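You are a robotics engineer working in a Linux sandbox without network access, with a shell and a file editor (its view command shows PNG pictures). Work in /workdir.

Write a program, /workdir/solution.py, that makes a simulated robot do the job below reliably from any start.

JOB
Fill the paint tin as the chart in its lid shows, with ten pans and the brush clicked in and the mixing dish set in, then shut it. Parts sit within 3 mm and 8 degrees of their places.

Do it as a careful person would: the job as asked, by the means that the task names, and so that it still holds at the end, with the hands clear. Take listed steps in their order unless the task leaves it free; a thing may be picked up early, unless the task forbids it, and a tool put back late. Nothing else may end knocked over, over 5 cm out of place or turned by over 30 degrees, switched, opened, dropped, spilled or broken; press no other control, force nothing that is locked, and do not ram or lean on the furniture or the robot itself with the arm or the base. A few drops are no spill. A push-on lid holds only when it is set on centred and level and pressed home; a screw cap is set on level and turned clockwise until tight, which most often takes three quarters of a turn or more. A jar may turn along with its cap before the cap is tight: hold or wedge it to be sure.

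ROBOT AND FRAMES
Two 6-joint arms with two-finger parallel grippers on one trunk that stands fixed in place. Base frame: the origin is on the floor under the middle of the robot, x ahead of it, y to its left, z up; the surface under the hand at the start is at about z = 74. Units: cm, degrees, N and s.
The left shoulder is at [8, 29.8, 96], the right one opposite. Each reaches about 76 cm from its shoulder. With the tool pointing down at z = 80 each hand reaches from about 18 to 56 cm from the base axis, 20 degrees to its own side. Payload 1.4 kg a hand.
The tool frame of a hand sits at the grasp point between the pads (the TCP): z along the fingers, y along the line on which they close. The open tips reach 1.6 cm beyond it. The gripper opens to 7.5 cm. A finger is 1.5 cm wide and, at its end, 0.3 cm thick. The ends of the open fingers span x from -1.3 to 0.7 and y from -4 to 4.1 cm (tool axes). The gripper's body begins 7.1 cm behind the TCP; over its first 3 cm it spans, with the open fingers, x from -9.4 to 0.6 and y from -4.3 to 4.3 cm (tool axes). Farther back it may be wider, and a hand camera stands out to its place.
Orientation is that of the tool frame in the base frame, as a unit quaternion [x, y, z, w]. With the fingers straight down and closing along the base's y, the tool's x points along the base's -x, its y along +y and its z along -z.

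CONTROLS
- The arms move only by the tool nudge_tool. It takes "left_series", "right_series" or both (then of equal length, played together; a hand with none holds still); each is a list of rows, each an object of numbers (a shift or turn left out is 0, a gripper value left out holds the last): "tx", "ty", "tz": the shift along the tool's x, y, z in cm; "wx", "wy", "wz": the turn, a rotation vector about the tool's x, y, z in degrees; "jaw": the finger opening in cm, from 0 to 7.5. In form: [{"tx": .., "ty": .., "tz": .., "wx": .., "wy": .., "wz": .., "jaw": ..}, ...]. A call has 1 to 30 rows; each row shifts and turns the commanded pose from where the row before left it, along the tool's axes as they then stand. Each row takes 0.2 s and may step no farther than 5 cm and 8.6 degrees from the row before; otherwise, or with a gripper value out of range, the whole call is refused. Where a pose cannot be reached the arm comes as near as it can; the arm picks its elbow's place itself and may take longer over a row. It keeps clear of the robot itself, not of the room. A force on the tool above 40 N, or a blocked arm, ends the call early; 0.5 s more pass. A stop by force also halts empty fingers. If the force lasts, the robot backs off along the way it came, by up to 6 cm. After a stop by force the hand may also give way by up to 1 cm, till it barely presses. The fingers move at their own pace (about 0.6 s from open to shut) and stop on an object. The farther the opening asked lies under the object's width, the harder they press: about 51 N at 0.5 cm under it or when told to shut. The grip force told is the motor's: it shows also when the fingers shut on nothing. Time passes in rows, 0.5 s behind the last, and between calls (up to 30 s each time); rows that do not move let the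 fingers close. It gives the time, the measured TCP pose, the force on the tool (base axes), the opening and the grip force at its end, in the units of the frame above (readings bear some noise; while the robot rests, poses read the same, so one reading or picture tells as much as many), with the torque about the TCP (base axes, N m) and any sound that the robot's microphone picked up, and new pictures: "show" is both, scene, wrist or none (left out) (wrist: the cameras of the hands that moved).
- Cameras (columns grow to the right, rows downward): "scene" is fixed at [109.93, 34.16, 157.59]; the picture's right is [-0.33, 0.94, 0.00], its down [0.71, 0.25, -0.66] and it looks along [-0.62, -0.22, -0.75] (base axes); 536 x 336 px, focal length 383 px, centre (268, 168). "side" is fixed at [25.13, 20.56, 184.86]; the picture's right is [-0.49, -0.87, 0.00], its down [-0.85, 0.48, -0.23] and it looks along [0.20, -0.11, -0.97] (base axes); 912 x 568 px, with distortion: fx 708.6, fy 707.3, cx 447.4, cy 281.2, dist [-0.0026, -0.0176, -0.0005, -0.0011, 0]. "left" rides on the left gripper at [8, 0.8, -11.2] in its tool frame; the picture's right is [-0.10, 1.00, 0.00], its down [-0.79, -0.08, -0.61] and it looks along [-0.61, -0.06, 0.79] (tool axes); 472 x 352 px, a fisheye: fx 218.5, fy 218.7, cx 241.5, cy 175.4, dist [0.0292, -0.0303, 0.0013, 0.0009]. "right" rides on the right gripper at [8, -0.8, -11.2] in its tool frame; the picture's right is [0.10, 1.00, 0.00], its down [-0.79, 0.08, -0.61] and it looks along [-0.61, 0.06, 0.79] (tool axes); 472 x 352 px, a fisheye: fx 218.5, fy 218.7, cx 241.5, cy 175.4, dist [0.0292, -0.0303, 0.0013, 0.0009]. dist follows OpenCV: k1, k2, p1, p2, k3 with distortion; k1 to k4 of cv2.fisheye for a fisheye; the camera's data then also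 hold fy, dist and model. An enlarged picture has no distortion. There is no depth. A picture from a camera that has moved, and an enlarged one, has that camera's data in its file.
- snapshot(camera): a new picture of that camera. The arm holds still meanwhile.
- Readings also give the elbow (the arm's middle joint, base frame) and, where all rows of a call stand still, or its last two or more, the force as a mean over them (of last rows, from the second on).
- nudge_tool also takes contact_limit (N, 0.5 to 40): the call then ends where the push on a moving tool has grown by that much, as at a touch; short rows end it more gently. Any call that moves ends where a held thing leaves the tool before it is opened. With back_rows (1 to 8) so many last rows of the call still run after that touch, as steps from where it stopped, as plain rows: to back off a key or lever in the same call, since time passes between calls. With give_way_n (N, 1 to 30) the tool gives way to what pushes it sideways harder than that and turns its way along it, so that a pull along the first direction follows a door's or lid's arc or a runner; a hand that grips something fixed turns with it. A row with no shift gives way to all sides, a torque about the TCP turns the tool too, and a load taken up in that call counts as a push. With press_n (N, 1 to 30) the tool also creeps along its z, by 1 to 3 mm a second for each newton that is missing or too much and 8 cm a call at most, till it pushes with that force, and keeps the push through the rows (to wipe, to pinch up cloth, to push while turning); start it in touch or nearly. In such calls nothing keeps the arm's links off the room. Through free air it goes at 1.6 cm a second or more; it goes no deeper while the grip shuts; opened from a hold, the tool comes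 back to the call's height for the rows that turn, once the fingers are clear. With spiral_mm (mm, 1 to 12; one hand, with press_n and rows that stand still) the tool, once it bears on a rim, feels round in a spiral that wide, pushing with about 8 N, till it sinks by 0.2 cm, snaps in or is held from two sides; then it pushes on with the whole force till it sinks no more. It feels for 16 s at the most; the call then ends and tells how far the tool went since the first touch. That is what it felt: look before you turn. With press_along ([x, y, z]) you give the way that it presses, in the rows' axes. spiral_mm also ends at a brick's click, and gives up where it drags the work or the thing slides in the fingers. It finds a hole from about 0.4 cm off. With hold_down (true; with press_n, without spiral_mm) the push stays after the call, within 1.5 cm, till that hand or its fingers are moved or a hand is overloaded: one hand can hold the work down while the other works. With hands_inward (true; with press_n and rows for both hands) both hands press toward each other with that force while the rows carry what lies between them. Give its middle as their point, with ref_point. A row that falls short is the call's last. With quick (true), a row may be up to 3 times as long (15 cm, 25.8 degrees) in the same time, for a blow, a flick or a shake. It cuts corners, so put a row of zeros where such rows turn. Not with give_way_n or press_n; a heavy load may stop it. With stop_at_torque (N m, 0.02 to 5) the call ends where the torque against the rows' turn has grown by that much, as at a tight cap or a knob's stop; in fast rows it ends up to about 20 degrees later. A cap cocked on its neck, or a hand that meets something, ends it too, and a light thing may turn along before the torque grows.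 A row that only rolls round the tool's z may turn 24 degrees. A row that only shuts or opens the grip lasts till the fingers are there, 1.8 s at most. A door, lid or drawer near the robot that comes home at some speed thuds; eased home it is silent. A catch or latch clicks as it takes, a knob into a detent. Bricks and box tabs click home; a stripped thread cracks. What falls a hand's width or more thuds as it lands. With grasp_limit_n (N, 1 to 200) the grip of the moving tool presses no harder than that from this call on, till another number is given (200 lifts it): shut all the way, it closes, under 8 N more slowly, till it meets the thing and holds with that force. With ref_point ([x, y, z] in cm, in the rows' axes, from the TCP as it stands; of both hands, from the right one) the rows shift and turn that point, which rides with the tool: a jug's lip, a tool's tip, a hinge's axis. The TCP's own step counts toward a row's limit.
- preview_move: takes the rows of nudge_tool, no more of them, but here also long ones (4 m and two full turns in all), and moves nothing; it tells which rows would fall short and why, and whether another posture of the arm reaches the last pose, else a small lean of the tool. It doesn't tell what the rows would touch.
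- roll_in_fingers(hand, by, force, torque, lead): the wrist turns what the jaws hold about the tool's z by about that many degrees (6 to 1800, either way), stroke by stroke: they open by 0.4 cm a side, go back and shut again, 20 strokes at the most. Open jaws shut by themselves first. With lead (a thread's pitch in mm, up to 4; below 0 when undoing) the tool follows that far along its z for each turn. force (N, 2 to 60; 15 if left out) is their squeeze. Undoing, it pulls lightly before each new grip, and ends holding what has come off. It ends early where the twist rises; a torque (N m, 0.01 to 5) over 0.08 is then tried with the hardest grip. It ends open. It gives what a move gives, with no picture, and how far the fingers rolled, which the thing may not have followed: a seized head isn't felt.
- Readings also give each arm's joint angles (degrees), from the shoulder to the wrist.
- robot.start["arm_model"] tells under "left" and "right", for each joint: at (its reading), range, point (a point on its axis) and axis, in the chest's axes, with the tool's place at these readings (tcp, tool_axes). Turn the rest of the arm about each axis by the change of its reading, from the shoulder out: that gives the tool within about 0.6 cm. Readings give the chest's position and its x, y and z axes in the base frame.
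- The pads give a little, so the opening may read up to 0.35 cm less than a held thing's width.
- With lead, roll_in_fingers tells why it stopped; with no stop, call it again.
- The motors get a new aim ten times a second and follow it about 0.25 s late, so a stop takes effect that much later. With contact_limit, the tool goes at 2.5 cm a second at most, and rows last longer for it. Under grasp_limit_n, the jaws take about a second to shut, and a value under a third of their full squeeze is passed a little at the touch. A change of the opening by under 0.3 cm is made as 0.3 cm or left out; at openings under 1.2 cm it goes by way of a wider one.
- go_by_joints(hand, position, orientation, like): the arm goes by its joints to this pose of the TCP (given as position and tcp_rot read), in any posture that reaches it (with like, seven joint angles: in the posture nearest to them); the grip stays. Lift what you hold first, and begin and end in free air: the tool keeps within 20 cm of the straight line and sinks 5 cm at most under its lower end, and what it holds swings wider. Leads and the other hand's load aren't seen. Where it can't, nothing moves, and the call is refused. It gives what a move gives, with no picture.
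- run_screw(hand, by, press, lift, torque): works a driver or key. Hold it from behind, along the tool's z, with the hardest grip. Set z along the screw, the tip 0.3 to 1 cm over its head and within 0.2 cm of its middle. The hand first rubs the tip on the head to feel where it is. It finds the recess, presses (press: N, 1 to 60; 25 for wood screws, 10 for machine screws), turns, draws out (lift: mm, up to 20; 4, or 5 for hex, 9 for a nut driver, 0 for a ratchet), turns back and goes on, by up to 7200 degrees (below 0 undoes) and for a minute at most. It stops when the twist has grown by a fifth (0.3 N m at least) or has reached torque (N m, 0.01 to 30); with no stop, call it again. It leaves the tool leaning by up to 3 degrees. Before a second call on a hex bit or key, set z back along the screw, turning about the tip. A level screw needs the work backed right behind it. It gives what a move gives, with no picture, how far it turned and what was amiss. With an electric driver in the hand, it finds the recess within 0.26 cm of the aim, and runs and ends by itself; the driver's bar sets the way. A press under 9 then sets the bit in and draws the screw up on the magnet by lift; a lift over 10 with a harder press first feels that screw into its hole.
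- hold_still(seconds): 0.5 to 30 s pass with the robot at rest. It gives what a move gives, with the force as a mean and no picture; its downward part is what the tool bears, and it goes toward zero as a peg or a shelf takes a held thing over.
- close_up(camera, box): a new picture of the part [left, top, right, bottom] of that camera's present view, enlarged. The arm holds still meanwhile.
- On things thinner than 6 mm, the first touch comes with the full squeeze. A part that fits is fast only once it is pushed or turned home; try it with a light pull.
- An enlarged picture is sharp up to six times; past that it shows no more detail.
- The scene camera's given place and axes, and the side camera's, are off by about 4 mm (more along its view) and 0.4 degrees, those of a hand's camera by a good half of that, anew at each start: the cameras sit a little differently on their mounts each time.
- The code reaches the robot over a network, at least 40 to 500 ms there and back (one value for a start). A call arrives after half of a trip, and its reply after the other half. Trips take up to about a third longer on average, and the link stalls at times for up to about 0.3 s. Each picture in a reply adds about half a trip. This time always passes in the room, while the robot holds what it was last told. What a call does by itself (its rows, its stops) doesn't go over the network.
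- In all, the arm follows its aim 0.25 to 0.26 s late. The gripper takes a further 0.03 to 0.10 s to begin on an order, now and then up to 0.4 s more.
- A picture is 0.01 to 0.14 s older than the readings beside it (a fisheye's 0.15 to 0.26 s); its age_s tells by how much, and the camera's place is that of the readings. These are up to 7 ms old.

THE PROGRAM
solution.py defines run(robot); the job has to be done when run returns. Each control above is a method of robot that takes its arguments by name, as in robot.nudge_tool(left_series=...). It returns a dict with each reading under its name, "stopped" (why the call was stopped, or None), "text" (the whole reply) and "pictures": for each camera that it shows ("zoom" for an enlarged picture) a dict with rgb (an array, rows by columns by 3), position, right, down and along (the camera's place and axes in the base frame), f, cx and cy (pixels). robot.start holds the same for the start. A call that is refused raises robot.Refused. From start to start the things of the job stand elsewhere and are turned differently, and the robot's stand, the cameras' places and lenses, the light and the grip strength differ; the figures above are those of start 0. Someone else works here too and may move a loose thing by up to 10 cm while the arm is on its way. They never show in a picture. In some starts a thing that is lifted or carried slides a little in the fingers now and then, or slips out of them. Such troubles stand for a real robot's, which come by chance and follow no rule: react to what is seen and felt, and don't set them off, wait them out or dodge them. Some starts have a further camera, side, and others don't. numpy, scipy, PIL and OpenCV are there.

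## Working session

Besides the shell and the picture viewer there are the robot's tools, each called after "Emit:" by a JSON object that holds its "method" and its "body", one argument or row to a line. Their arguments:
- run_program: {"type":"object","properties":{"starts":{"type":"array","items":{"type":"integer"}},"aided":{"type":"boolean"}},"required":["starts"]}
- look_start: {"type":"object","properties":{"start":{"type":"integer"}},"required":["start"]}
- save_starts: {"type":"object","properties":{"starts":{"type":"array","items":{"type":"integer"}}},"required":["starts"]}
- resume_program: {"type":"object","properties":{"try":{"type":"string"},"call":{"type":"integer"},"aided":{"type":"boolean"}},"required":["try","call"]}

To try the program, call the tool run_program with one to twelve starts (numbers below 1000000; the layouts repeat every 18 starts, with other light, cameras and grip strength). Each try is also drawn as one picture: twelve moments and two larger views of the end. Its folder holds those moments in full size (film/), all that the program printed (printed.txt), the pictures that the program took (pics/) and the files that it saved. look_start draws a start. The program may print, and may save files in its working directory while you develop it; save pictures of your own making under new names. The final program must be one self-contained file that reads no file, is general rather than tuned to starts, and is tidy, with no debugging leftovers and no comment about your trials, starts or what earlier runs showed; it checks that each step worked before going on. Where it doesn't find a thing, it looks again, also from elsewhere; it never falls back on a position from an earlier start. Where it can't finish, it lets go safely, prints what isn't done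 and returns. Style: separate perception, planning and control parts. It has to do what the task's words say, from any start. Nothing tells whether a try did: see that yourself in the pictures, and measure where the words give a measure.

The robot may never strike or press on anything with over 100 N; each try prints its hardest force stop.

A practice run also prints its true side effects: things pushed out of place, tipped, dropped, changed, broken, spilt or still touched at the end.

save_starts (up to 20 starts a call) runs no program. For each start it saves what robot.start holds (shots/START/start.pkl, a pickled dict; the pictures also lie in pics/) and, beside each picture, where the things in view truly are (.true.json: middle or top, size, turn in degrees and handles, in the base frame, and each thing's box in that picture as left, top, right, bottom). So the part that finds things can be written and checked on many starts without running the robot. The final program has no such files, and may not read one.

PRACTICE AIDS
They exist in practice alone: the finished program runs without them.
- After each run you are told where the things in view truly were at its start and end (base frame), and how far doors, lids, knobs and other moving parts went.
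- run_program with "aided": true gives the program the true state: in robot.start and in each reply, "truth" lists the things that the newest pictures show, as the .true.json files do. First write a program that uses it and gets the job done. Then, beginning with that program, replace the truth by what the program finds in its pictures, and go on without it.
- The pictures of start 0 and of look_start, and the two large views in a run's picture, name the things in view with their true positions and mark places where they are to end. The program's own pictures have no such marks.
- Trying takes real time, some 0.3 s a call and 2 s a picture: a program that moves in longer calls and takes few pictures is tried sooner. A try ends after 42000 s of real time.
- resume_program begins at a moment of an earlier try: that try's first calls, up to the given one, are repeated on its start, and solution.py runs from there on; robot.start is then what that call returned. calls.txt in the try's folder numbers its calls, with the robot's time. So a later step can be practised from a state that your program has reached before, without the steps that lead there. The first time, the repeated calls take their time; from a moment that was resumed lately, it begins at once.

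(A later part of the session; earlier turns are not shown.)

```bash
cd /workdir && cat src/h_kin.py src/i_grasp.py
```

```text
# =============================================================================
# Planning: the arm's kinematics
# =============================================================================

MOVING_JOINTS = [0, 1, 3, 4, 5, 6]
SQUARE_POSTURE = np.array([0.0, 0.0, 90.0, 90.0, 90.0, 0.0])
DOWN = np.diag([-1.0, 1.0, -1.0])
LEAST_BEND, EASY_BEND = 19.0, 34.0

# The plate that carries the arms: its upper front corner from the left shoulder, its depth and thickness.
PLATE_CORNER, PLATE_DEPTH, PLATE_THICKNESS = np.array([10.0, 13.4, -10.0]), 24.0, 6.0

# Balls (x, y, z, radius) in the tool's frame round the fingers, the gripper, the camera and its line of sight.
HAND_BALLS = np.array([[x, y, z, radius] for x, z, radius in ((-1.2, -2.0, 1.2), (-1.4, -8.6, 2.5), (-7.4, -8.6, 2.5))
                       for y in (-2.3, 2.3)] + [[-4.4, 0.0, -14.0, 3.5], [9.5, 0.0, -13.5, 2.5]]
                      + [[0.72 * back, 0.0, -back, 0.0] for back in (4.0, 7.0, 9.5)])


def hand_turn(yaw, tilt=0.0):
    """The tool pointing down, turned about the vertical, its tips swung away from its camera."""
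    return turn([0, 0, yaw]) @ turn([0, -tilt, 0]) @ DOWN


class Kinematics:
    """One arm's forward and inverse kinematics, from the model that the robot gives.

    The joints are: swivel, shoulder, elbow, wrist pitch, wrist yaw and roll.
    """

    def __init__(self, start, hand):
        model = start["arm_model"][hand]
        chest = pose(np.array(start["chest axes"]).T, start["chest position"])
        self.home = np.array(model["at"])[MOVING_JOINTS]
        self.low, self.high = np.array(model["range"])[MOVING_JOINTS].T
        self.points = apply(chest, np.array(model["point"])[MOVING_JOINTS])
        self.axes = unit(np.array(model["axis"])[MOVING_JOINTS] @ chest[:3, :3].T)
        u, _, vt = np.linalg.svd(np.array(model["tool_axes"]).T)
        self.tool = chest @ pose(u @ vt, model["tcp"])

        tool, points, axes = self.chain(SQUARE_POSTURE)
        self.shoulder = np.r_[points[0, :2], points[1, 2]]
        self.facing = heading(points[3] - points[0])
        ahead = turn([0, 0, self.facing])[:, 0]
        wrist = np.r_[points[5, :2], points[4, 2]]
        self.wrist = apply(inverse(tool), wrist)
        self.offset = (points[1] - points[0]) @ ahead
        self.links = [length(b - a) for a, b in zip(points[1:4], [*points[2:4], wrist])]
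        self.plate = np.abs(self.shoulder) + PLATE_CORNER
        self.straight = 90.0 - angle_between(points[3] - points[2], UP)
        self.signs = np.sign([axes[0, 2], axes[4] @ ahead, axes[5] @ tool[:3, 2]])

    def chain(self, joints):
        """The tool's pose, and a point on and the direction of each joint's axis."""
        rotation, offset = np.eye(3), np.zeros(3)
        points, axes = np.empty((6, 3)), np.empty((6, 3))
        for i in range(6):
            points[i], axes[i] = rotation @ self.points[i] + offset, rotation @ self.axes[i]
            rotation = rotation @ turn(self.axes[i] * (joints[i] - self.home[i]))
            offset = points[i] - rotation @ self.points[i]
        return pose(rotation, offset) @ self.tool, points, axes

    def forward(self, joints):
        return self.chain(joints)[0]

    def jacobian(self, joints, point=None):
        """The shift of the TCP, or of a given point, per degree of each joint."""
        tool, points, axes = self.chain(joints)
        return np.radians(np.cross(axes, (tool[:3, 3] if point is None else point) - points)).T

    def solve(self, tools):
        """The joints, elbow up, for one pose or many; too far a pose gives a straight arm."""
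        tools = np.asarray(tools)
        wrist = tools[..., :3, :3] @ self.wrist + tools[..., :3, 3] - self.shoulder
        swivel = np.arctan2(wrist[..., 1], wrist[..., 0])

        def in_plane(v):
            c, s = np.cos(swivel), np.sin(swivel)
            return v[..., 0] * c + v[..., 1] * s, v[..., 1] * c - v[..., 0] * s, v[..., 2]

        out, side, up = in_plane(tools[..., :3, 2])
        pitch, yaw = np.arctan2(out, up) % (2 * np.pi), np.arcsin(np.clip(side, -1, 1))
        out, side, up = in_plane(tools[..., :3, 1])
        roll = np.arctan2(up * np.sin(pitch) - out * np.cos(pitch),
                          side * np.cos(yaw) - (out * np.sin(pitch) + up * np.cos(pitch)) * np.sin(yaw))
        upper, fore, hand = self.links
        out = np.hypot(wrist[..., 0], wrist[..., 1]) - self.offset - hand * np.sin(pitch)
        up = wrist[..., 2] - hand * np.cos(pitch)
        bend = np.arccos(np.clip((out ** 2 + up ** 2 - upper ** 2 - fore ** 2) / (2 * upper * fore), -1, 1))
        lift = np.arctan2(out, up) - np.arctan2(fore * np.sin(bend), upper + fore * np.cos(bend))
        swivel, lift, bend, pitch, yaw, roll = np.degrees([swivel, lift, bend, pitch, yaw, roll])
        elbow = bend + self.straight
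        return np.stack([self.signs[0] * (swivel - self.facing), lift, elbow, pitch - lift - elbow,
                         90.0 + self.signs[1] * yaw, self.signs[2] * roll], -1)

    def reaches(self, tool):
        joints = self.solve(tool)
        return np.minimum(joints - self.low, self.high - joints).min() > 1.0 and joints[2] > LEAST_BEND - 3.0

    def drawn_in(self, tool, elbow):
        """A pose, drawn toward the shoulder as far as it takes to bend the elbow so much."""
        inward = unit((self.shoulder - tool[:3, 3]) * [1, 1, 0])
        options = np.array([pose(position=inward * way) @ tool for way in np.arange(0.0, 10.0, 0.25)])
        return options[np.argmax(self.solve(options)[:, 2] >= elbow)]

    def off_plate(self, points):
        """How far points are from the plate that carries the arms, and from the space under it."""
        return np.linalg.norm(np.maximum(np.abs(points) - self.plate, 0.0), axis=-1)

    def clearance(self, tools):
        """How far the hand keeps from the plate."""
        return (self.off_plate(carried(tools, HAND_BALLS[:, :3])) - HAND_BALLS[:, 3]).min(-1)

    def strain(self, tools):
        """A cost for poses near the arm's limits or near the plate; infinite for those beyond them."""
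        joints, clearance = self.solve(tools), self.clearance(tools)
        margin = np.minimum(joints - self.low, self.high - joints).min(-1)
        elbow = joints[..., 2]
        cost = (np.maximum(10.0 - margin, 0.0) / 4 + (np.maximum(42.0 - elbow, 0.0) / 12) ** 2
                + 1.6 * np.maximum(3.0 - clearance, 0.0) ** 2)
        return np.where((margin > 3.0) & (elbow > LEAST_BEND) & (clearance > 0.3), cost, np.inf)
# =============================================================================
# Planning: how to take a part, and where to put it down on the way
# =============================================================================

HOVER = 5.0
TILTS = (-26, -18, -10, -3, 4, 11, 18, 25, 32, 38)
FAR_TILTS = (43, 48, 52)
DRAG_COST, DETOUR_COST = 6.0, 7.0
LEAFLET_SLOPE = 0.27

# Outer points of the gripper's body, its camera and the wrist, in the tool's frame.
HAND_POINTS = np.array([[x, y, -7.1] for x in (-9.4, 0.6) for y in (-4.3, 4.3)]
                       + [[10.4, y, -12.0] for y in (-2.5, 2.5)]
                       + [[12.5, 0.0, -16.6], [-9.0, -4.0, -17.0], [-9.0, 4.0, -17.0]])


def unlikeness(tool, tools):
    """About the angle, in radians, by which each of many poses is turned from a given one."""
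    return np.sqrt(np.maximum(3.0 - np.sum(tool[:3, :3] * tools[..., :3, :3], axis=(-1, -2)), 0.0))


def beyond_fence(fence, tools):
    """How far the hand reaches into the space where the leaflet may stand."""
    if fence is None:
        return np.zeros(np.shape(tools)[:-2])
    points = carried(tools, HAND_POINTS)
    return np.maximum((points @ fence[0] - fence[1] - LEAFLET_SLOPE * (points[..., 2] - TABLE_Z)).max(-1), 0.0)


def finger_points(opening, ups=(0.0, 0.5, 1.0, 1.6)):
    return np.array([[x, side * (opening / 2 + y), TIP_Z - up] for up in ups for side in (-1, 1)
                     for x in (-0.6 - 0.75 * up, 0.6) for y in (0.0, 0.28 + 0.18 * up)])


def grasp_tool(tilt, lean, opening, depth):
    """The tool round the origin, closing along y, with its lowest corner a depth below."""
    level = pose(hand_turn(0, tilt)) @ shift(0.1 - np.clip(tilt / 70, -0.5, 0.55), 0, -TIP_Z)
    lowest = apply(spin(x=lean) @ level, finger_points(opening, (0.0,)))[:, 2].min()
    return spin(x=lean) @ shift(z=-(depth + lowest) / np.cos(np.radians(lean))) @ level


class Grasp:
    """A way to take a part. tool is in the part's frame; lying has z up and y across the fingers."""

    def __init__(self, lying, width, depth, tilt, lean=0.0, twist=0.0, fits_seat=False):
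        self.lying, self.width, self.tilt, self.lean, self.fits_seat = lying, width, tilt, lean, fits_seat
        twisted = np.radians(abs(twist))
        self.opening = width / np.cos(twisted) + 1.3 * np.tan(twisted) + (1.7 if width > 1.5 else 0.9)
        self.tool = lying @ spin(z=twist) @ grasp_tool(tilt, lean, self.opening, depth)
        self.cost = ((tilt - 6) / 24) ** 2 + (lean / 9) ** 2 + (twist / 20) ** 2

    def miss(self, part, tool):
        """How far a tool is from this grasp, as a share of what may be allowed."""
        error = (tool[:3, 3] - (part.pose @ self.tool)[:3, 3]) @ (part.pose @ self.lying)[:3, :3]
        return float(np.max(np.abs(error) / [0.25, 0.45 if self.width > 1.5 else 0.2, 0.12]))


def grasps_of(part):
    """All the ways to take a part as it lies."""
    if part.name == "brush":
        return [Grasp(shift(y=-0.9) @ spin(z=yaw) @ shift(y=lean / 200), 0.9, 0.36, tilt, lean, fits_seat=True)
                for yaw in (-90, 90) for tilt in TILTS[1:-2] for lean in range(-32, 33, 4)]
    axis = int(np.argmax(np.abs(part.pose[2, :3])))
    up = np.eye(3)[axis] * np.sign(part.pose[2, axis])
    grasps = []
    for across, sign in itertools.product({0, 1, 2} - {axis}, (-1, 1)):
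        closing, width = np.eye(3)[across] * sign, 2 * part.half[across]
        if width > 6.0:
            continue
        lying = pose(np.column_stack([np.cross(closing, up), closing, up]))
        if up[2] > 0 and across == (part.name != "dish"):
            grasps += [Grasp(lying, width, part.half[2] - 0.46, tilt, fits_seat=True) for tilt in TILTS]
        grasps += [Grasp(lying, width, 0.25 if axis == 2 else 0.0, tilt, lean, twist) for tilt in TILTS + FAR_TILTS
                   for lean in (-8, 0, 8) for twist in (-40, -20, 0, 20, 40)]
    return grasps


def pose_cost(kin, tools, fence=None):
    """The cost of bringing the tool down to each of these poses."""
    return ((kin.strain(tools) + kin.strain(shift(z=HOVER) @ tools)) / 2
            + (beyond_fence(fence, tools) / 2.0) ** 2)


def take_costs(kin, scene, part, grasps):
    tools = part.pose @ np.array([grasp.tool for grasp in grasps])
    fingers = carried(tools, np.array([finger_points(grasp.opening) for grasp in grasps]))
    ground = part.corners[:, 2].min()
    costs = pose_cost(kin, tools, scene.fence) + [grasp.cost for grasp in grasps]
    costs += (np.maximum(ground + 0.05 - fingers[..., 2].min(-1), 0.0) / 0.07) ** 2
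    costs += (np.maximum(ground + 2.5 - carried(tools, HAND_POINTS)[..., 2].min(-1), 0.0) / 0.5) ** 2
    for box in scene.obstacles(part):
        costs += (np.maximum(0.5 - box.distance(fingers).min(-1), 0.0) / 0.13) ** 2
    for failed in scene.failures:
        if part.apart(failed[:3, 3]) < 3.5:
            costs += np.maximum(2.5 - 4.0 * unlikeness(failed, tools), 0.0)
    return costs


def roll_of(tool):
    """How far a tool, given in the brush's frame, leans round the brush."""
    return np.degrees(np.arctan2(-tool[0, 2], -tool[2, 2]))


def in_fingers(part, tool):
    """The part in the tool's frame, once the fingers have closed on it."""
    held = inverse(tool) @ part.pose
    held[1, 3] = 0.0
    return part.at(held @ spin(y=roll_of(inverse(held))) if part.name == "brush" else held)


def seat_choices(name, seat, tool):
    """The poses in the tin that count as seated for a part held by this tool (in its frame)."""
    if name == "brush":
        return [(seat @ spin(y=lean - roll_of(tool)), (lean / 7) ** 2) for lean in (0, -7, 7, -14, 14)]
    return [(seat, 0.0), (seat @ spin(z=180), 0.0)]


def plan_seat(kin, scene, name, tool):
    """The cost and the pose in the tin of the best way to seat a part held by this tool."""
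    seats, costs = zip(*seat_choices(name, scene.seats[name], tool))
    costs = pose_cost(kin, scene.tin @ np.array(seats) @ tool) + costs
    return costs.min(), seats[int(costs.argmin())]


def seat_costs(kin, scene, name, grasps):
    """The cost of seating a part with each grasp; dearer for an arm that has missed this seat before."""
    costs = np.array([plan_seat(kin, scene, name, grasp.tool)[0] + ((grasp.tilt - 5) / 24) ** 2
                      if grasp.fits_seat and name in scene.seats else np.inf for grasp in grasps])
    return costs + np.maximum(DRAG_COST - costs, 0.0) * (1.0 - 0.4 ** scene.misses[kin, name])


def seating_grasps(name):
    return [grasp for grasp in grasps_of(Part(name, shift())) if grasp.fits_seat and not grasp.lean]


def seating_cost(kins, scene, name):
    """How hard a part's seat is to reach for the arm that reaches it best."""
    return min(seat_costs(kin, scene, name, seating_grasps(name)).min() for kin in kins)


def filling_cost(kins, scene):
    """How hard the empty seats are to reach, where the tin stands."""
    return 4.0 * max(seating_cost(kins, scene, name) for name in scene.seats if name not in scene.seated)


def righting_tilts(grasp):
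    """The tilts at which a toppled pan, taken by this grasp, falls toward upright when set down."""
    paint = grasp.lying[2, :3]
    if paint[2] < -0.5:
        return [tilt for tilt in TILTS + FAR_TILTS[:2] if abs(tilt - grasp.tilt) >= 70]
    return [tilt for tilt in TILTS if (tilt - grasp.tilt) * paint[0] >= 44]


def plan_grasp(kin, scene, part, near=None):
    """The cost of the best grasp of a part, the grasp, and whether it leads straight to the seat.

    Of grasps that are about as good, one turned like the tool pose near is chosen.
    """
    grasps = grasps_of(part)
    if not part.upright:
        grasps = [grasp for grasp in grasps if righting_tilts(grasp)] or grasps
    onward = seat_costs(kin, scene, part.name, grasps)
    costs = take_costs(kin, scene, part, grasps) + np.minimum(onward, DETOUR_COST)
    if near is not None:
        costs += unlikeness(near, part.pose @ np.array([grasp.tool for grasp in grasps]))
    best = int(np.argmin(costs))
    return costs[best], grasps[best], bool(onward[best] < DETOUR_COST)


def righting_holds(grasp):
    """The tool's possible poses, in the frame of a pan lying flat, when it puts a toppled pan down."""
    if not righting_tilts(grasp):
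        return [inverse(grasp.lying) @ grasp.tool]
    across = spin(z=90 * (grasp.width < 2.5))
    return [across @ grasp_tool(tilt, 0, grasp.width, -0.3) for tilt in righting_tilts(grasp)]


def free_places(scene):
    """Places among the parts that nothing known is near."""
    normal, far = scene.fence
    along = np.cross(UP, normal)
    middle = scene.tin[:3, 3] @ along
    places = np.array([normal * (far - back) + along * (middle + side) + LYING_Z * UP
                       for back in np.arange(6.0, 36.0, 2.5) for side in np.arange(-30.0, 30.1, 2.5)])
    clear = np.array([not scene.on_tin(place, 5.5) for place in places])
    for part in scene.loose:
        clear &= part.distance(places) > (4.0 if part.name == "blank" else 5.0)
    return places[clear]


def plan_set_downs(kin, kins, scene, name, holds):
    """Tool poses, best first, that put a part down where one of the arms can take it to its seat.

    holds lists the tool's possible poses in the frame of the part lying upright.
    """
    places = free_places(scene)
    lies = np.array([pose(turn([0, 0, yaw]), place) for place in places for yaw in range(0, 360, 15)])
    grasps = seating_grasps(name)
    onward = np.full(len(lies), 30.0)
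    for other in kins:
        for grasp, cost in zip(grasps, seat_costs(other, scene, name, grasps)):
            if cost < DETOUR_COST:
                onward = np.minimum(onward, cost + grasp.cost + pose_cost(other, lies @ grasp.tool, scene.fence))
    back = scene.fence[1] - lies[:, :3, 3] @ scene.fence[0]
    onward += ((back - 16.0) / 10.0) ** 2 + np.linalg.norm((lies - scene.tin)[:, :2, 3], axis=1) / 40.0
    costs = np.array([onward + pose_cost(kin, lies @ hold, scene.fence) for hold in holds])
    plans = []
    while len(plans) < 8 and np.isfinite(costs).any():
        hold, lie = np.unravel_index(np.argmin(costs), costs.shape)
        plans.append((lies[lie], holds[hold]))
        costs[:, np.linalg.norm((lies - lies[lie])[:, :2, 3], axis=1) < 3.0] = np.inf
    return plans


def within_reach(kin, scene, part):
    """The part; or, if it seems to lie just beyond reach, the part drawn a little nearer."""
    if part.apart(kin.shoulder) < 60.0 or np.isfinite(plan_grasp(kin, scene, part)[0]):
        return part
    return part.at(pose(position=3.0 * unit((kin.shoulder - part.position) * [1, 1, 0])) @ part.pose)
```

```bash
cd /workdir && cp -r src src_ctx15 && cat src/x2.py && grep -h -o "heard[^']*" runs/05[45]_*/dbg.txt | cut -c1-60 | sort | uniq -c | sort -rn | head -20; ls runs/055_start79 | head; grep -n "pop" runs/055_start79/dbg.txt | head
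```

```text
import pickle,sys,traceback
np.set_printoptions(precision=2, suppress=True, linewidth=250, legacy='1.25')
LOG=[]; CLOCK=[0]; OUT=open('dbg.txt','w')
def _f(a):
    if isinstance(a,(float,np.floating)): return '%.2f'%a
    if isinstance(a,(list,tuple)): return '('+' '.join(_f(x) for x in a)+')'
    return str(a)
def dbg(tag,*a):
    if tag=='view':
        v=a[0]; LOG.append(dict(view={k:b for k,b in v.__dict__.items() if k not in('rgb','whiteness','cover')},png=cv2.imencode('.jpg',v.rgb,[1,97,cv2.IMWRITE_JPEG_SAMPLING_FACTOR,cv2.IMWRITE_JPEG_SAMPLING_FACTOR_444])[1],cover=cv2.imencode('.png',v.cover)[1],notes=[])); return
    if tag=='data':
        LOG[-1].update(a[0]); return
    line=tag+' '+' '.join(_f(x) for x in a); print('%d|%d|%d'%(CLOCK[0],CALLS[0],len(LOG)-1),line,file=OUT,flush=True)
    if LOG: LOG[-1]['notes'].append(line)
CALLS=[0]; LAST=[None]
class _Spy:
    def __init__(s,r): s.r=r; s.start=r.start; s.Refused=r.Refused; s.truth={t['name']:t for t in r.start.get('truth',[])}
    def __getattr__(s,n):
        def f(**k):
            r=LAST[0]=getattr(s.r,n)(**k); CALLS[0]+=1; CLOCK[0]=r.get('clock',CLOCK[0])
            for t in r.get('truth',[]): s.truth[t['name']]=t
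            if r.get('stopped') or 'out of reach' in r.get('text',''): h='left' if 'left' in str(r.get('stopped') or k) else 'right'; dbg('STOP',n,str(r.get('stopped'))[:70],[l[:110] for l in r['text'].splitlines() if 'reach' in l],np.round(r[h+'_joint angles']),r[h+'_contact_force'])
            for l in r.get('text','').splitlines():
                if l.startswith('heard'): dbg(l)
            return r
        return f
_run=run
def run(robot):
    global SPY
    SPY=_Spy(robot)
    try: _run(SPY)
    finally: pickle.dump(LOG,open('log.pkl','wb'))

def LIDNOW(hand):
    r=SPY.r.nudge_tool(**{hand.side+'_series':[{}]},show='scene'); T={t['name']:t for t in r.get('truth',[])}
    return round(180-T.get('paint tin lid',{}).get('now',999),1),[T.get('paint tin',{}).get(k) for k in('centre','yaw','tilt')]

def TRUE(hand,scene,held):
    r=SPY.r.nudge_tool(**{hand.side+'_series':[{}]},show='both'); T={**SPY.truth,**{t['name']:t for t in r.get('truth',[])}}
    t=T['paint tin']; m=pose(turn([0,0,t['yaw']]),np.array(t['centre'])-[0,0,.6])
    b=[v for k,v in T.items() if held.name in k.split()[:1]+[{'pocket':'brush','mixing':'dish'}.get(k.split()[0])] and 'rest' not in k][0]
    e=inverse(scene.tin)@hand.tool@held.pose
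    return 'true',apply(inverse(m),b['centre']),wrap(b['yaw']-t['yaw'],180),b['tilt'],t['tilt'],'est',e[:3,3],round(wrap(heading(e[:3,1 if held.name=='brush' else 0]),180),1),round(np.degrees(e[2,1]),1),'held',held.position

Arm.force=property(lambda s:np.array(s.reply[s.side+"_contact_force"]))
    264 heard: snap 
     24 heard: click 
      1 heard: pop 
calls.txt
dbg.txt
film
film.png
log.pkl
pics
printed.txt
solution.py
68:154|123|50 heard: pop 
```

```bash
cd /workdir && cat lg.py sm.py t67.py; ls runs/056_start79
```

```text
import sys,re,glob
# usage: lg.py RUN[_startS] [t0 t1] [-x pattern to drop] [-g pattern to keep]
a=sys.argv[1:]; drop=keep=None
if '-x' in a: i=a.index('-x'); drop=a[i+1]; del a[i:i+2]
if '-g' in a: i=a.index('-g'); keep=a[i+1]; del a[i:i+2]
r=a[0].split('_'); t0,t1=(int(a[1]),int(a[2])) if len(a)>2 else (0,1e9)
for d in sorted(glob.glob('/workdir/runs/%03d_start%s'%(int(r[0]),r[1] if len(r)>1 else '*'))):
    print('==',d[14:]); last=None
    for l in (open(d+'/dbg.txt') if glob.glob(d+'/dbg.txt') else open(d+'/printed.txt')):
        l=re.sub(r'\[ ','[',re.sub(r' +',' ',l.rstrip())); m=re.match(r'(\d+)\|\d+\|-?\d+ (\S+ ?\S*)',l)
        if m and not t0<=int(m[1])<=t1: continue
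        if drop and re.search(drop,l) or keep and m and not re.search(keep,l): continue
        if m and m[2]==last and 'STOP' in l: continue
        last=m and m[2]; print(l[:170])
# summary of a run: per part time/attempts, stops, lid steps
import sys,re,glob
r=sys.argv[1].split('_')
for d in sorted(glob.glob('/workdir/runs/%03d_start%s'%(int(r[0]),r[1] if len(r)>1 else '*'))):
    out=[]; cur=None; t0=0; ev=''
    for l in open(d+'/dbg.txt'):
        m=re.match(r'(\d+)\|\d+\|-?\d+ (.*)',l)
        if not m: continue
        t,w=int(m[1]),m[2].split()
        if w[0]=='PART':
            if w[1]!=cur: cur,t0,ev=w[1],t,''
            ev+='b' if w[3]=='blank' else '.'
        elif w[0]=='sunk': ev+='s'
        elif w[:2]==['set','down']: ev+='D'
        elif w[0]=='pull': ev+='U'*(float(w[1])>=.7 and float(w[2])<=.25*float(w[1]))
        elif w[:2]==['held','None']: ev+='N'
        elif w[0]=='STOP': ev+='B' if 'blocked' in l else 'R' if 'None' in w[2] else 'F'; out+=['[%d FORCE]'%t]*(ev[-1]=='F')
        elif w[0]=='poke': ev+='p'*(not ev.endswith('p'))
        elif w[0]=='drag': out.append('[drag@%d%s]'%(t,' None'*(w[1]=='None')))
        elif w[0]=='DONE': out.append('%s@%d %s%s%s'%(cur[:3],t,ev,'' if w[2]=='True' else '?','' if w[3]=='True' or cur=='dish' else '!')); ev=''
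        elif w[0] in('CHECK','FILLED','MISSING') and '()' not in w[1]: out.append('[%d %s]'%(t,m[2][:60]))
        elif w[0]=='LID': out.append('%s@%d%s'%(w[1],t,ev)); ev=''
        elif w[:2]==['left','lid']: out.append('lid='+w[2][1:])
        elif w[0]=='TROUBLE': out.append('[TROUBLE %d]'%t)
    print(d[14:],'|',' '.join(out),'|',open(d+'/printed.txt').read().strip()[-100:])
from dev import *
import time
st=pickle.load(open('shots/3/start.pkl','rb'))
K=[Kinematics(st,h) for h in('left','right')]
for s in range(18):
    sc=true_scene(truth(s)); t0=time.time()
    sc.loose=[p for p in sc.loose if p.name in('white','grey')]
    c,i,w=plan_swing(K,sc); out=f'{s:2d} cost {c:.1f} arm {i} pivot {w.pivot} end {w.angles[-1]}'
    if c>SWING_COST:
        p=plan_drag(K,sc,lambda sc:plan_swing(K,sc)[0])
        if p is None: out+=' NO DRAG'
        else:
            c,i,w=plan_swing(K,sc.with_tin(p[2])); out+=f' drag {np.round(step_between(sc.tin,p[2]),1)} -> cost {c:.1f} arm {i} pivot {w.pivot} end {w.angles[-1]}'
    print(out,round(time.time()-t0))
calls.txt
film
film.png
now_left.png
now_scene.png
now_zoom.png
pics
printed.txt
solution.py
```

```bash
cd /workdir && python3 lg.py 55_79 100 200; cat runs/055_start79/calls.txt | sed -n 115,130p | cut -c1-200
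```

```text
== 055_start79
100|85|39 see tin (1.00 294 [-0.06 0.04 0.11 -0.04 -0.18 -0.2 ] [0.4])
100|85|39 sunk 0.02 0.14 [-3.7 3.7 2.2] False
103|86|39 press 6 [-1. 1. 6.1] False
105|87|39 press 11 [-1.2 1.6 8. ] False
106|88|39 press 16 [-4. 3.7 10.3] False
108|89|39 heard: snap
108|89|39 press 21 [-0.4 -0.8 13.8] True
114|94|40 see tin (1.00 319 [0.09 0.06 0.21 -0.06 -0.08 -0.18] [0.46])
114|95|41 seated yellow (1.00 [0.01 -0.07 0.1 0.56 -1.11 0.05])
114|95|41 DONE yellow True True
114|95|41 PART orange 0 orange [56.87 7.29 73.84]
118|98|42 hover orange ((orange 0.96) (blank 0.86)) [-0.45 1.09 1.26 -1.77 -2.19 178.95]
118|98|42 plan 4.38 38 0.00 3.00 True
121|100|43 take (0.80 9.13 [-0.75 -0.36 -0.81 0.52 0.38 -0.13])
126|103|44 take (0.89 0.40 [0.1 -0.01 -0.04 -0.01 -0.28 0.12])
127|104|44 gripped 2.87 57.20
134|109|45 see tin (0.98 300 [-0.42 0.26 -1.18 2.71 0.74 0.03] [0.31])
137|110|45 line up 0.04
137|111|46 held (1.00 [-0.01 0. 0.15 -0.31 0.48 0.03])
137|112|47 see tin (0.97 286 [0.08 -0.22 -0.01 0.09 0.08 0.18] [0.3])
140|113|47 line up 0.07
142|114|47 line up 0.05
142|115|48 held (0.95 [-0. -0. -0. 0.01 -0. -0.01])
142|116|49 see tin (0.97 288 [-0.03 -0.03 0. 0.19 -0.03 -0. ] [0.15])
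144|118|50 see tin (0.97 291 [-0.05 0.07 -0.02 -0.04 -0.11 -0.51] [0.21])
144|118|50 sunk 0.10 0.16 [-1.8 1. 2.9] False
146|119|50 press 6 [-1.2 1.7 5.9] False
148|120|50 press 11 [-1.7 0.4 8.5] False
150|121|50 press 16 [-3.1 1. 10.3] False
153|122|50 heard: snap
153|122|50 press 21 [-1.1 1.7 13.7] True
154|123|50 heard: pop
158|127|51 see tin (0.99 291 [-0.07 0.28 0.21 0.03 0.04 -0.12] [0.31])
158|128|52 seated orange (1.00 [0.22 0.02 0.11 0.21 -0.19 -1.16])
158|128|52 DONE orange True True
158|128|52 PART red 0 red [67.23 31.18 73.61]
164|131|53 hover red ((red 0.88)) [-1.66 1.02 1.14 -0.7 -2.67 179.31]
164|131|53 plan 9.71 38 8 3.00 False
166|132|53 STOP nudge_tool stopped in row 4 (left hand): the force on the tool passed its limit a () [-4. 71. 0. 41. 40. 67. -38.] (-4.60 -0.90 0.40)
166|133|54 take None
169|135|54 PART red 1 red [67.93 29.35 74.73]
175|138|55 hover red ((red 0.90)) [0.13 0.44 0.28 1.31 3.81 -179.67]
175|138|55 plan 10.23 43 -8 1.90 False
178|140|56 take (0.92 12.63 [-0.8 -0.37 -1.28 0.94 -0.15 -0.23])
180|142|57 take (0.79 0.70 [-0.01 -0.1 -0.09 -0.32 -0.24 0.5 ])
182|143|57 gripped 1.77 57.20
190|149|58 clutter 0.09 [56.83 37.44 75.2 ]
199|155|58 set down [55.96 37.09 74.5 ] [-8.1 -0.8 7.8]
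115 142.7 s close_up
116 142.8 s snapshot
117 144.7 s nudge_tool
118 144.8 s snapshot
119 146.9 s nudge_tool
120 148.9 s nudge_tool
121 150.9 s nudge_tool
122 153.3 s nudge_tool
123 154.5 s nudge_tool
124 155.8 s nudge_tool
125 157.4 s nudge_tool
126 158.8 s nudge_tool
127 158.9 s snapshot
128 159.2 s close_up
129 163.2 s nudge_tool
130 164.0 s go_by_joints
```

```bash
cd /workdir && python3 sm.py 55_73; python3 lg.py 55_73 -g 'STOP|LID|swing|drag|pushed|left lid|firm|swung|poke' | tail -50; grep -h "body" runs/05[0-5]_*/dbg.txt | cut -c1-260 | head -30
```

```text
055_start73 | [348 MISSING (black) ([0.67 0.74 0.  ] 68.97)] yel@447 .sp ora@539 .sp red@659 .D.s pin@723 .s pur@796 .s blu@865 .s?! blu@1023 ..D.sp tea@1091 .s gre@1143 .s bro@1195 .s bla@1347 .s dis@1404 .s bru@1477 .s [1483 CHECK (yellow)] open@1497 [drag@1502 None] [drag@1508 None] [1530 FORCE] lid=0.00 open@1542F [drag@1545 None] [drag@1549 None] [1570 FORCE] lid=0.00 open@1582F [drag@1585 None] [drag@1589 None] lid=94.60 standing@1628R standing@1653R standing@1678R standing@1704R down@1725 down@1748p | The tin is filled and shut.
== 055_start73
431|361|251 poke 0.08
521|411|264 poke 0.23
1004|686|345 poke 0.10
1497|996|483 LID open False
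1502|1002|487 drag None
1508|1008|491 drag None
1508|1008|491 swing 24.19 0 [8.75 11.81 2.29] 0 90.00
1530|1018|495 STOP nudge_tool stopped in row 16 (left hand): the held thing left the tool; the comma () [1. 36. 0. 105. 59. 107. -33.] (0.30 -0.50 -0.70)
1530|1018|495 firm [1.49 0.01 1.16 -0.26 -20.46 -0.14] 0.00 [0.3 -0.5 -0.7] (0.00 ((33.90 24.70 75.40) 51.00 0))
1537|1021|495 left lid (0.00 ((33.90 24.70 75.40) 51.00 0))
1542|1024|496 LID open False
1545|1029|499 drag None
1549|1034|502 drag None
1549|1034|502 swing 24.79 0 [8.75 11.81 2.29] 0 90.00
1570|1044|506 STOP nudge_tool stopped in row 17 (left hand): the held thing left the tool; the comma () [4. 40. 0. 99. 63. 107. -32.] (1.50 -0.40 -0.40)
1570|1044|506 firm [1.3 0.03 0.93 -0.11 -18.59 -0.16] 0.00 [1.5 -0.4 -0.4] (0.00 ((34.70 23.20 75.40) 48.00 0))
1577|1047|506 left lid (0.00 ((34.70 23.20 75.40) 48.00 0))
1582|1050|507 LID open False
1585|1055|510 drag None
1589|1060|513 drag None
1589|1060|513 swing 26.47 0 [8.75 11.81 2.29] 20 100.00
1609|1070|517 firm [0.16 0.46 -0.44 -1.09 -0.39 1.78] 0.19 [-3. 1.9 2.3] (76.90 ((34.80 23.20 75.50) 48.00 1))
1614|1072|517 swung [0.24 0.42 -0.38 -1.07 -0.16 -0. ] 0.26 [-4.2 3.1 2.6] (94.60 ((34.80 23.20 75.50) 48.00 0))
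1622|1076|517 STOP nudge_tool None (left hand out of reach, approached as far as the arm can: row 1 (row 1: joint 4 at its end (1 is at the should) [11. 49. 0. 61. 88. 11
1623|1077|517 left lid (94.60 ((34.80 23.20 75.40) 48.00 0))
1628|1080|518 LID standing False
1635|1083|518 STOP nudge_tool None (left hand out of reach, approached as far as the arm can: row 9 (row 9: the arm would meet the robot's body; s) [5. -11. 0. 138. 53. 9
1635|1083|518 pushed [-0.5 -1.3 1.6] (94.60 ((34.80 23.20 75.40) 48.00 0))
1653|1096|524 LID standing False
1661|1099|524 STOP nudge_tool None (left hand out of reach, approached as far as the arm can: row 9 (row 9: the arm would meet the robot's body; s) [5. -11. 0. 139. 52. 9
1661|1099|524 pushed [-0.5 -1.3 1.3] (94.60 ((34.80 23.20 75.40) 48.00 0))
1678|1112|530 LID standing False
1686|1115|530 STOP nudge_tool None (left hand out of reach, approached as far as the arm can: row 9 (row 9: the arm would meet the robot's body; s) [5. -11. 0. 138. 53. 9
1686|1115|530 pushed [0. -2.1 2.2] (94.60 ((34.80 23.20 75.40) 48.00 0))
1704|1128|536 LID standing False
1718|1132|536 pushed [-3.4 2.3 0.2] (177.40 ((34.80 23.20 75.40) 48.00 0))
1725|1136|537 LID down False
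1732|1141|539 poke 0.23
1748|1150|540 LID down True
635|501|225 STOP nudge_tool None (left hand out of reach, approached as far as the arm can: row 1 (row 1: the arm would meet the robot's body; s) [ 36.  16.   0. 144.  16. 127.  80.] (-1.30 1.60 9.70)
628|418|126 STOP nudge_tool None (right hand out of reach, approached as far as the arm can: row 2 (row 2: the arm would meet the robot's body; ) [ 42.  26.   0. 129.   6. 110.  40.] (-1.00 -1.00 12.70)
1635|1083|518 STOP nudge_tool None (left hand out of reach, approached as far as the arm can: row 9 (row 9: the arm would meet the robot's body; s) [  5. -11.   0. 138.  53.  92.  -8.] (-0.50 -1.30 1.60)
1661|1099|524 STOP nudge_tool None (left hand out of reach, approached as far as the arm can: row 9 (row 9: the arm would meet the robot's body; s) [  5. -11.   0. 139.  52.  92.  -7.] (-0.50 -1.30 1.30)
1686|1115|530 STOP nudge_tool None (left hand out of reach, approached as far as the arm can: row 9 (row 9: the arm would meet the robot's body; s) [  5. -11.   0. 138.  53.  92.  -8.] (0.00 -2.10 2.20)
```

```bash
cd /workdir && head -30 src/a_geom.py && grep -n "paint_name\|off_plate" src/*.py dev.py | grep -v "^src/x"
```

```text
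"""Fill a paint tin as the chart in its lid shows, and shut it.

The hand cameras find the tin, read its chart and find the parts. Each pan, the dish and the brush
is then taken, measured in the fingers, lined up with its seat and pressed in. Last, the lid is stood
up by its wall, tipped over and pressed until its catch clicks.

The file holds, in this order: geometry, perception, planning, control and the job.
"""

import collections
import copy
import functools
import itertools

import cv2
import numpy as np
from scipy import ndimage
from scipy.optimize import linear_sum_assignment
from scipy.spatial.transform import Rotation

# =============================================================================
# Geometry: poses are 4x4 matrices in cm, angles are in degrees
# =============================================================================

UP = np.array([0.0, 0.0, 1.0])
GAMMA = 1.6


def pose(rotation=None, position=None):
    m = np.eye(4)
src/e_parts.py:72:def paint_name(view, pan):
src/e_parts.py:176:        parts += [Part(paint_name(view, fit.pose), fit.pose, fit.share + 0.1 * (fit.pose[2, 2] - 1))
src/e_parts.py:248:                parts.append(Part(paint_name(view, fit.pose) if facing else "blank", fit.pose, fit.share))
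src/f_refit.py:90:    return found if found is not None and paint_name(view, found.pose) == part.name else None
src/h_kin.py:105:    def off_plate(self, points):
src/h_kin.py:111:        return (self.off_plate(carried(tools, HAND_BALLS[:, :3])) - HAND_BALLS[:, 3]).min(-1)
src/j_lid.py:44:    costs += 3.0 * max(2.5 - kins[0].off_plate(corners).min(), 0.0) ** 2
src/q_parts.py:32:        if found is None or not same and part.half is PAN_HALF and paint_name(view, found.pose) != part.name:
```

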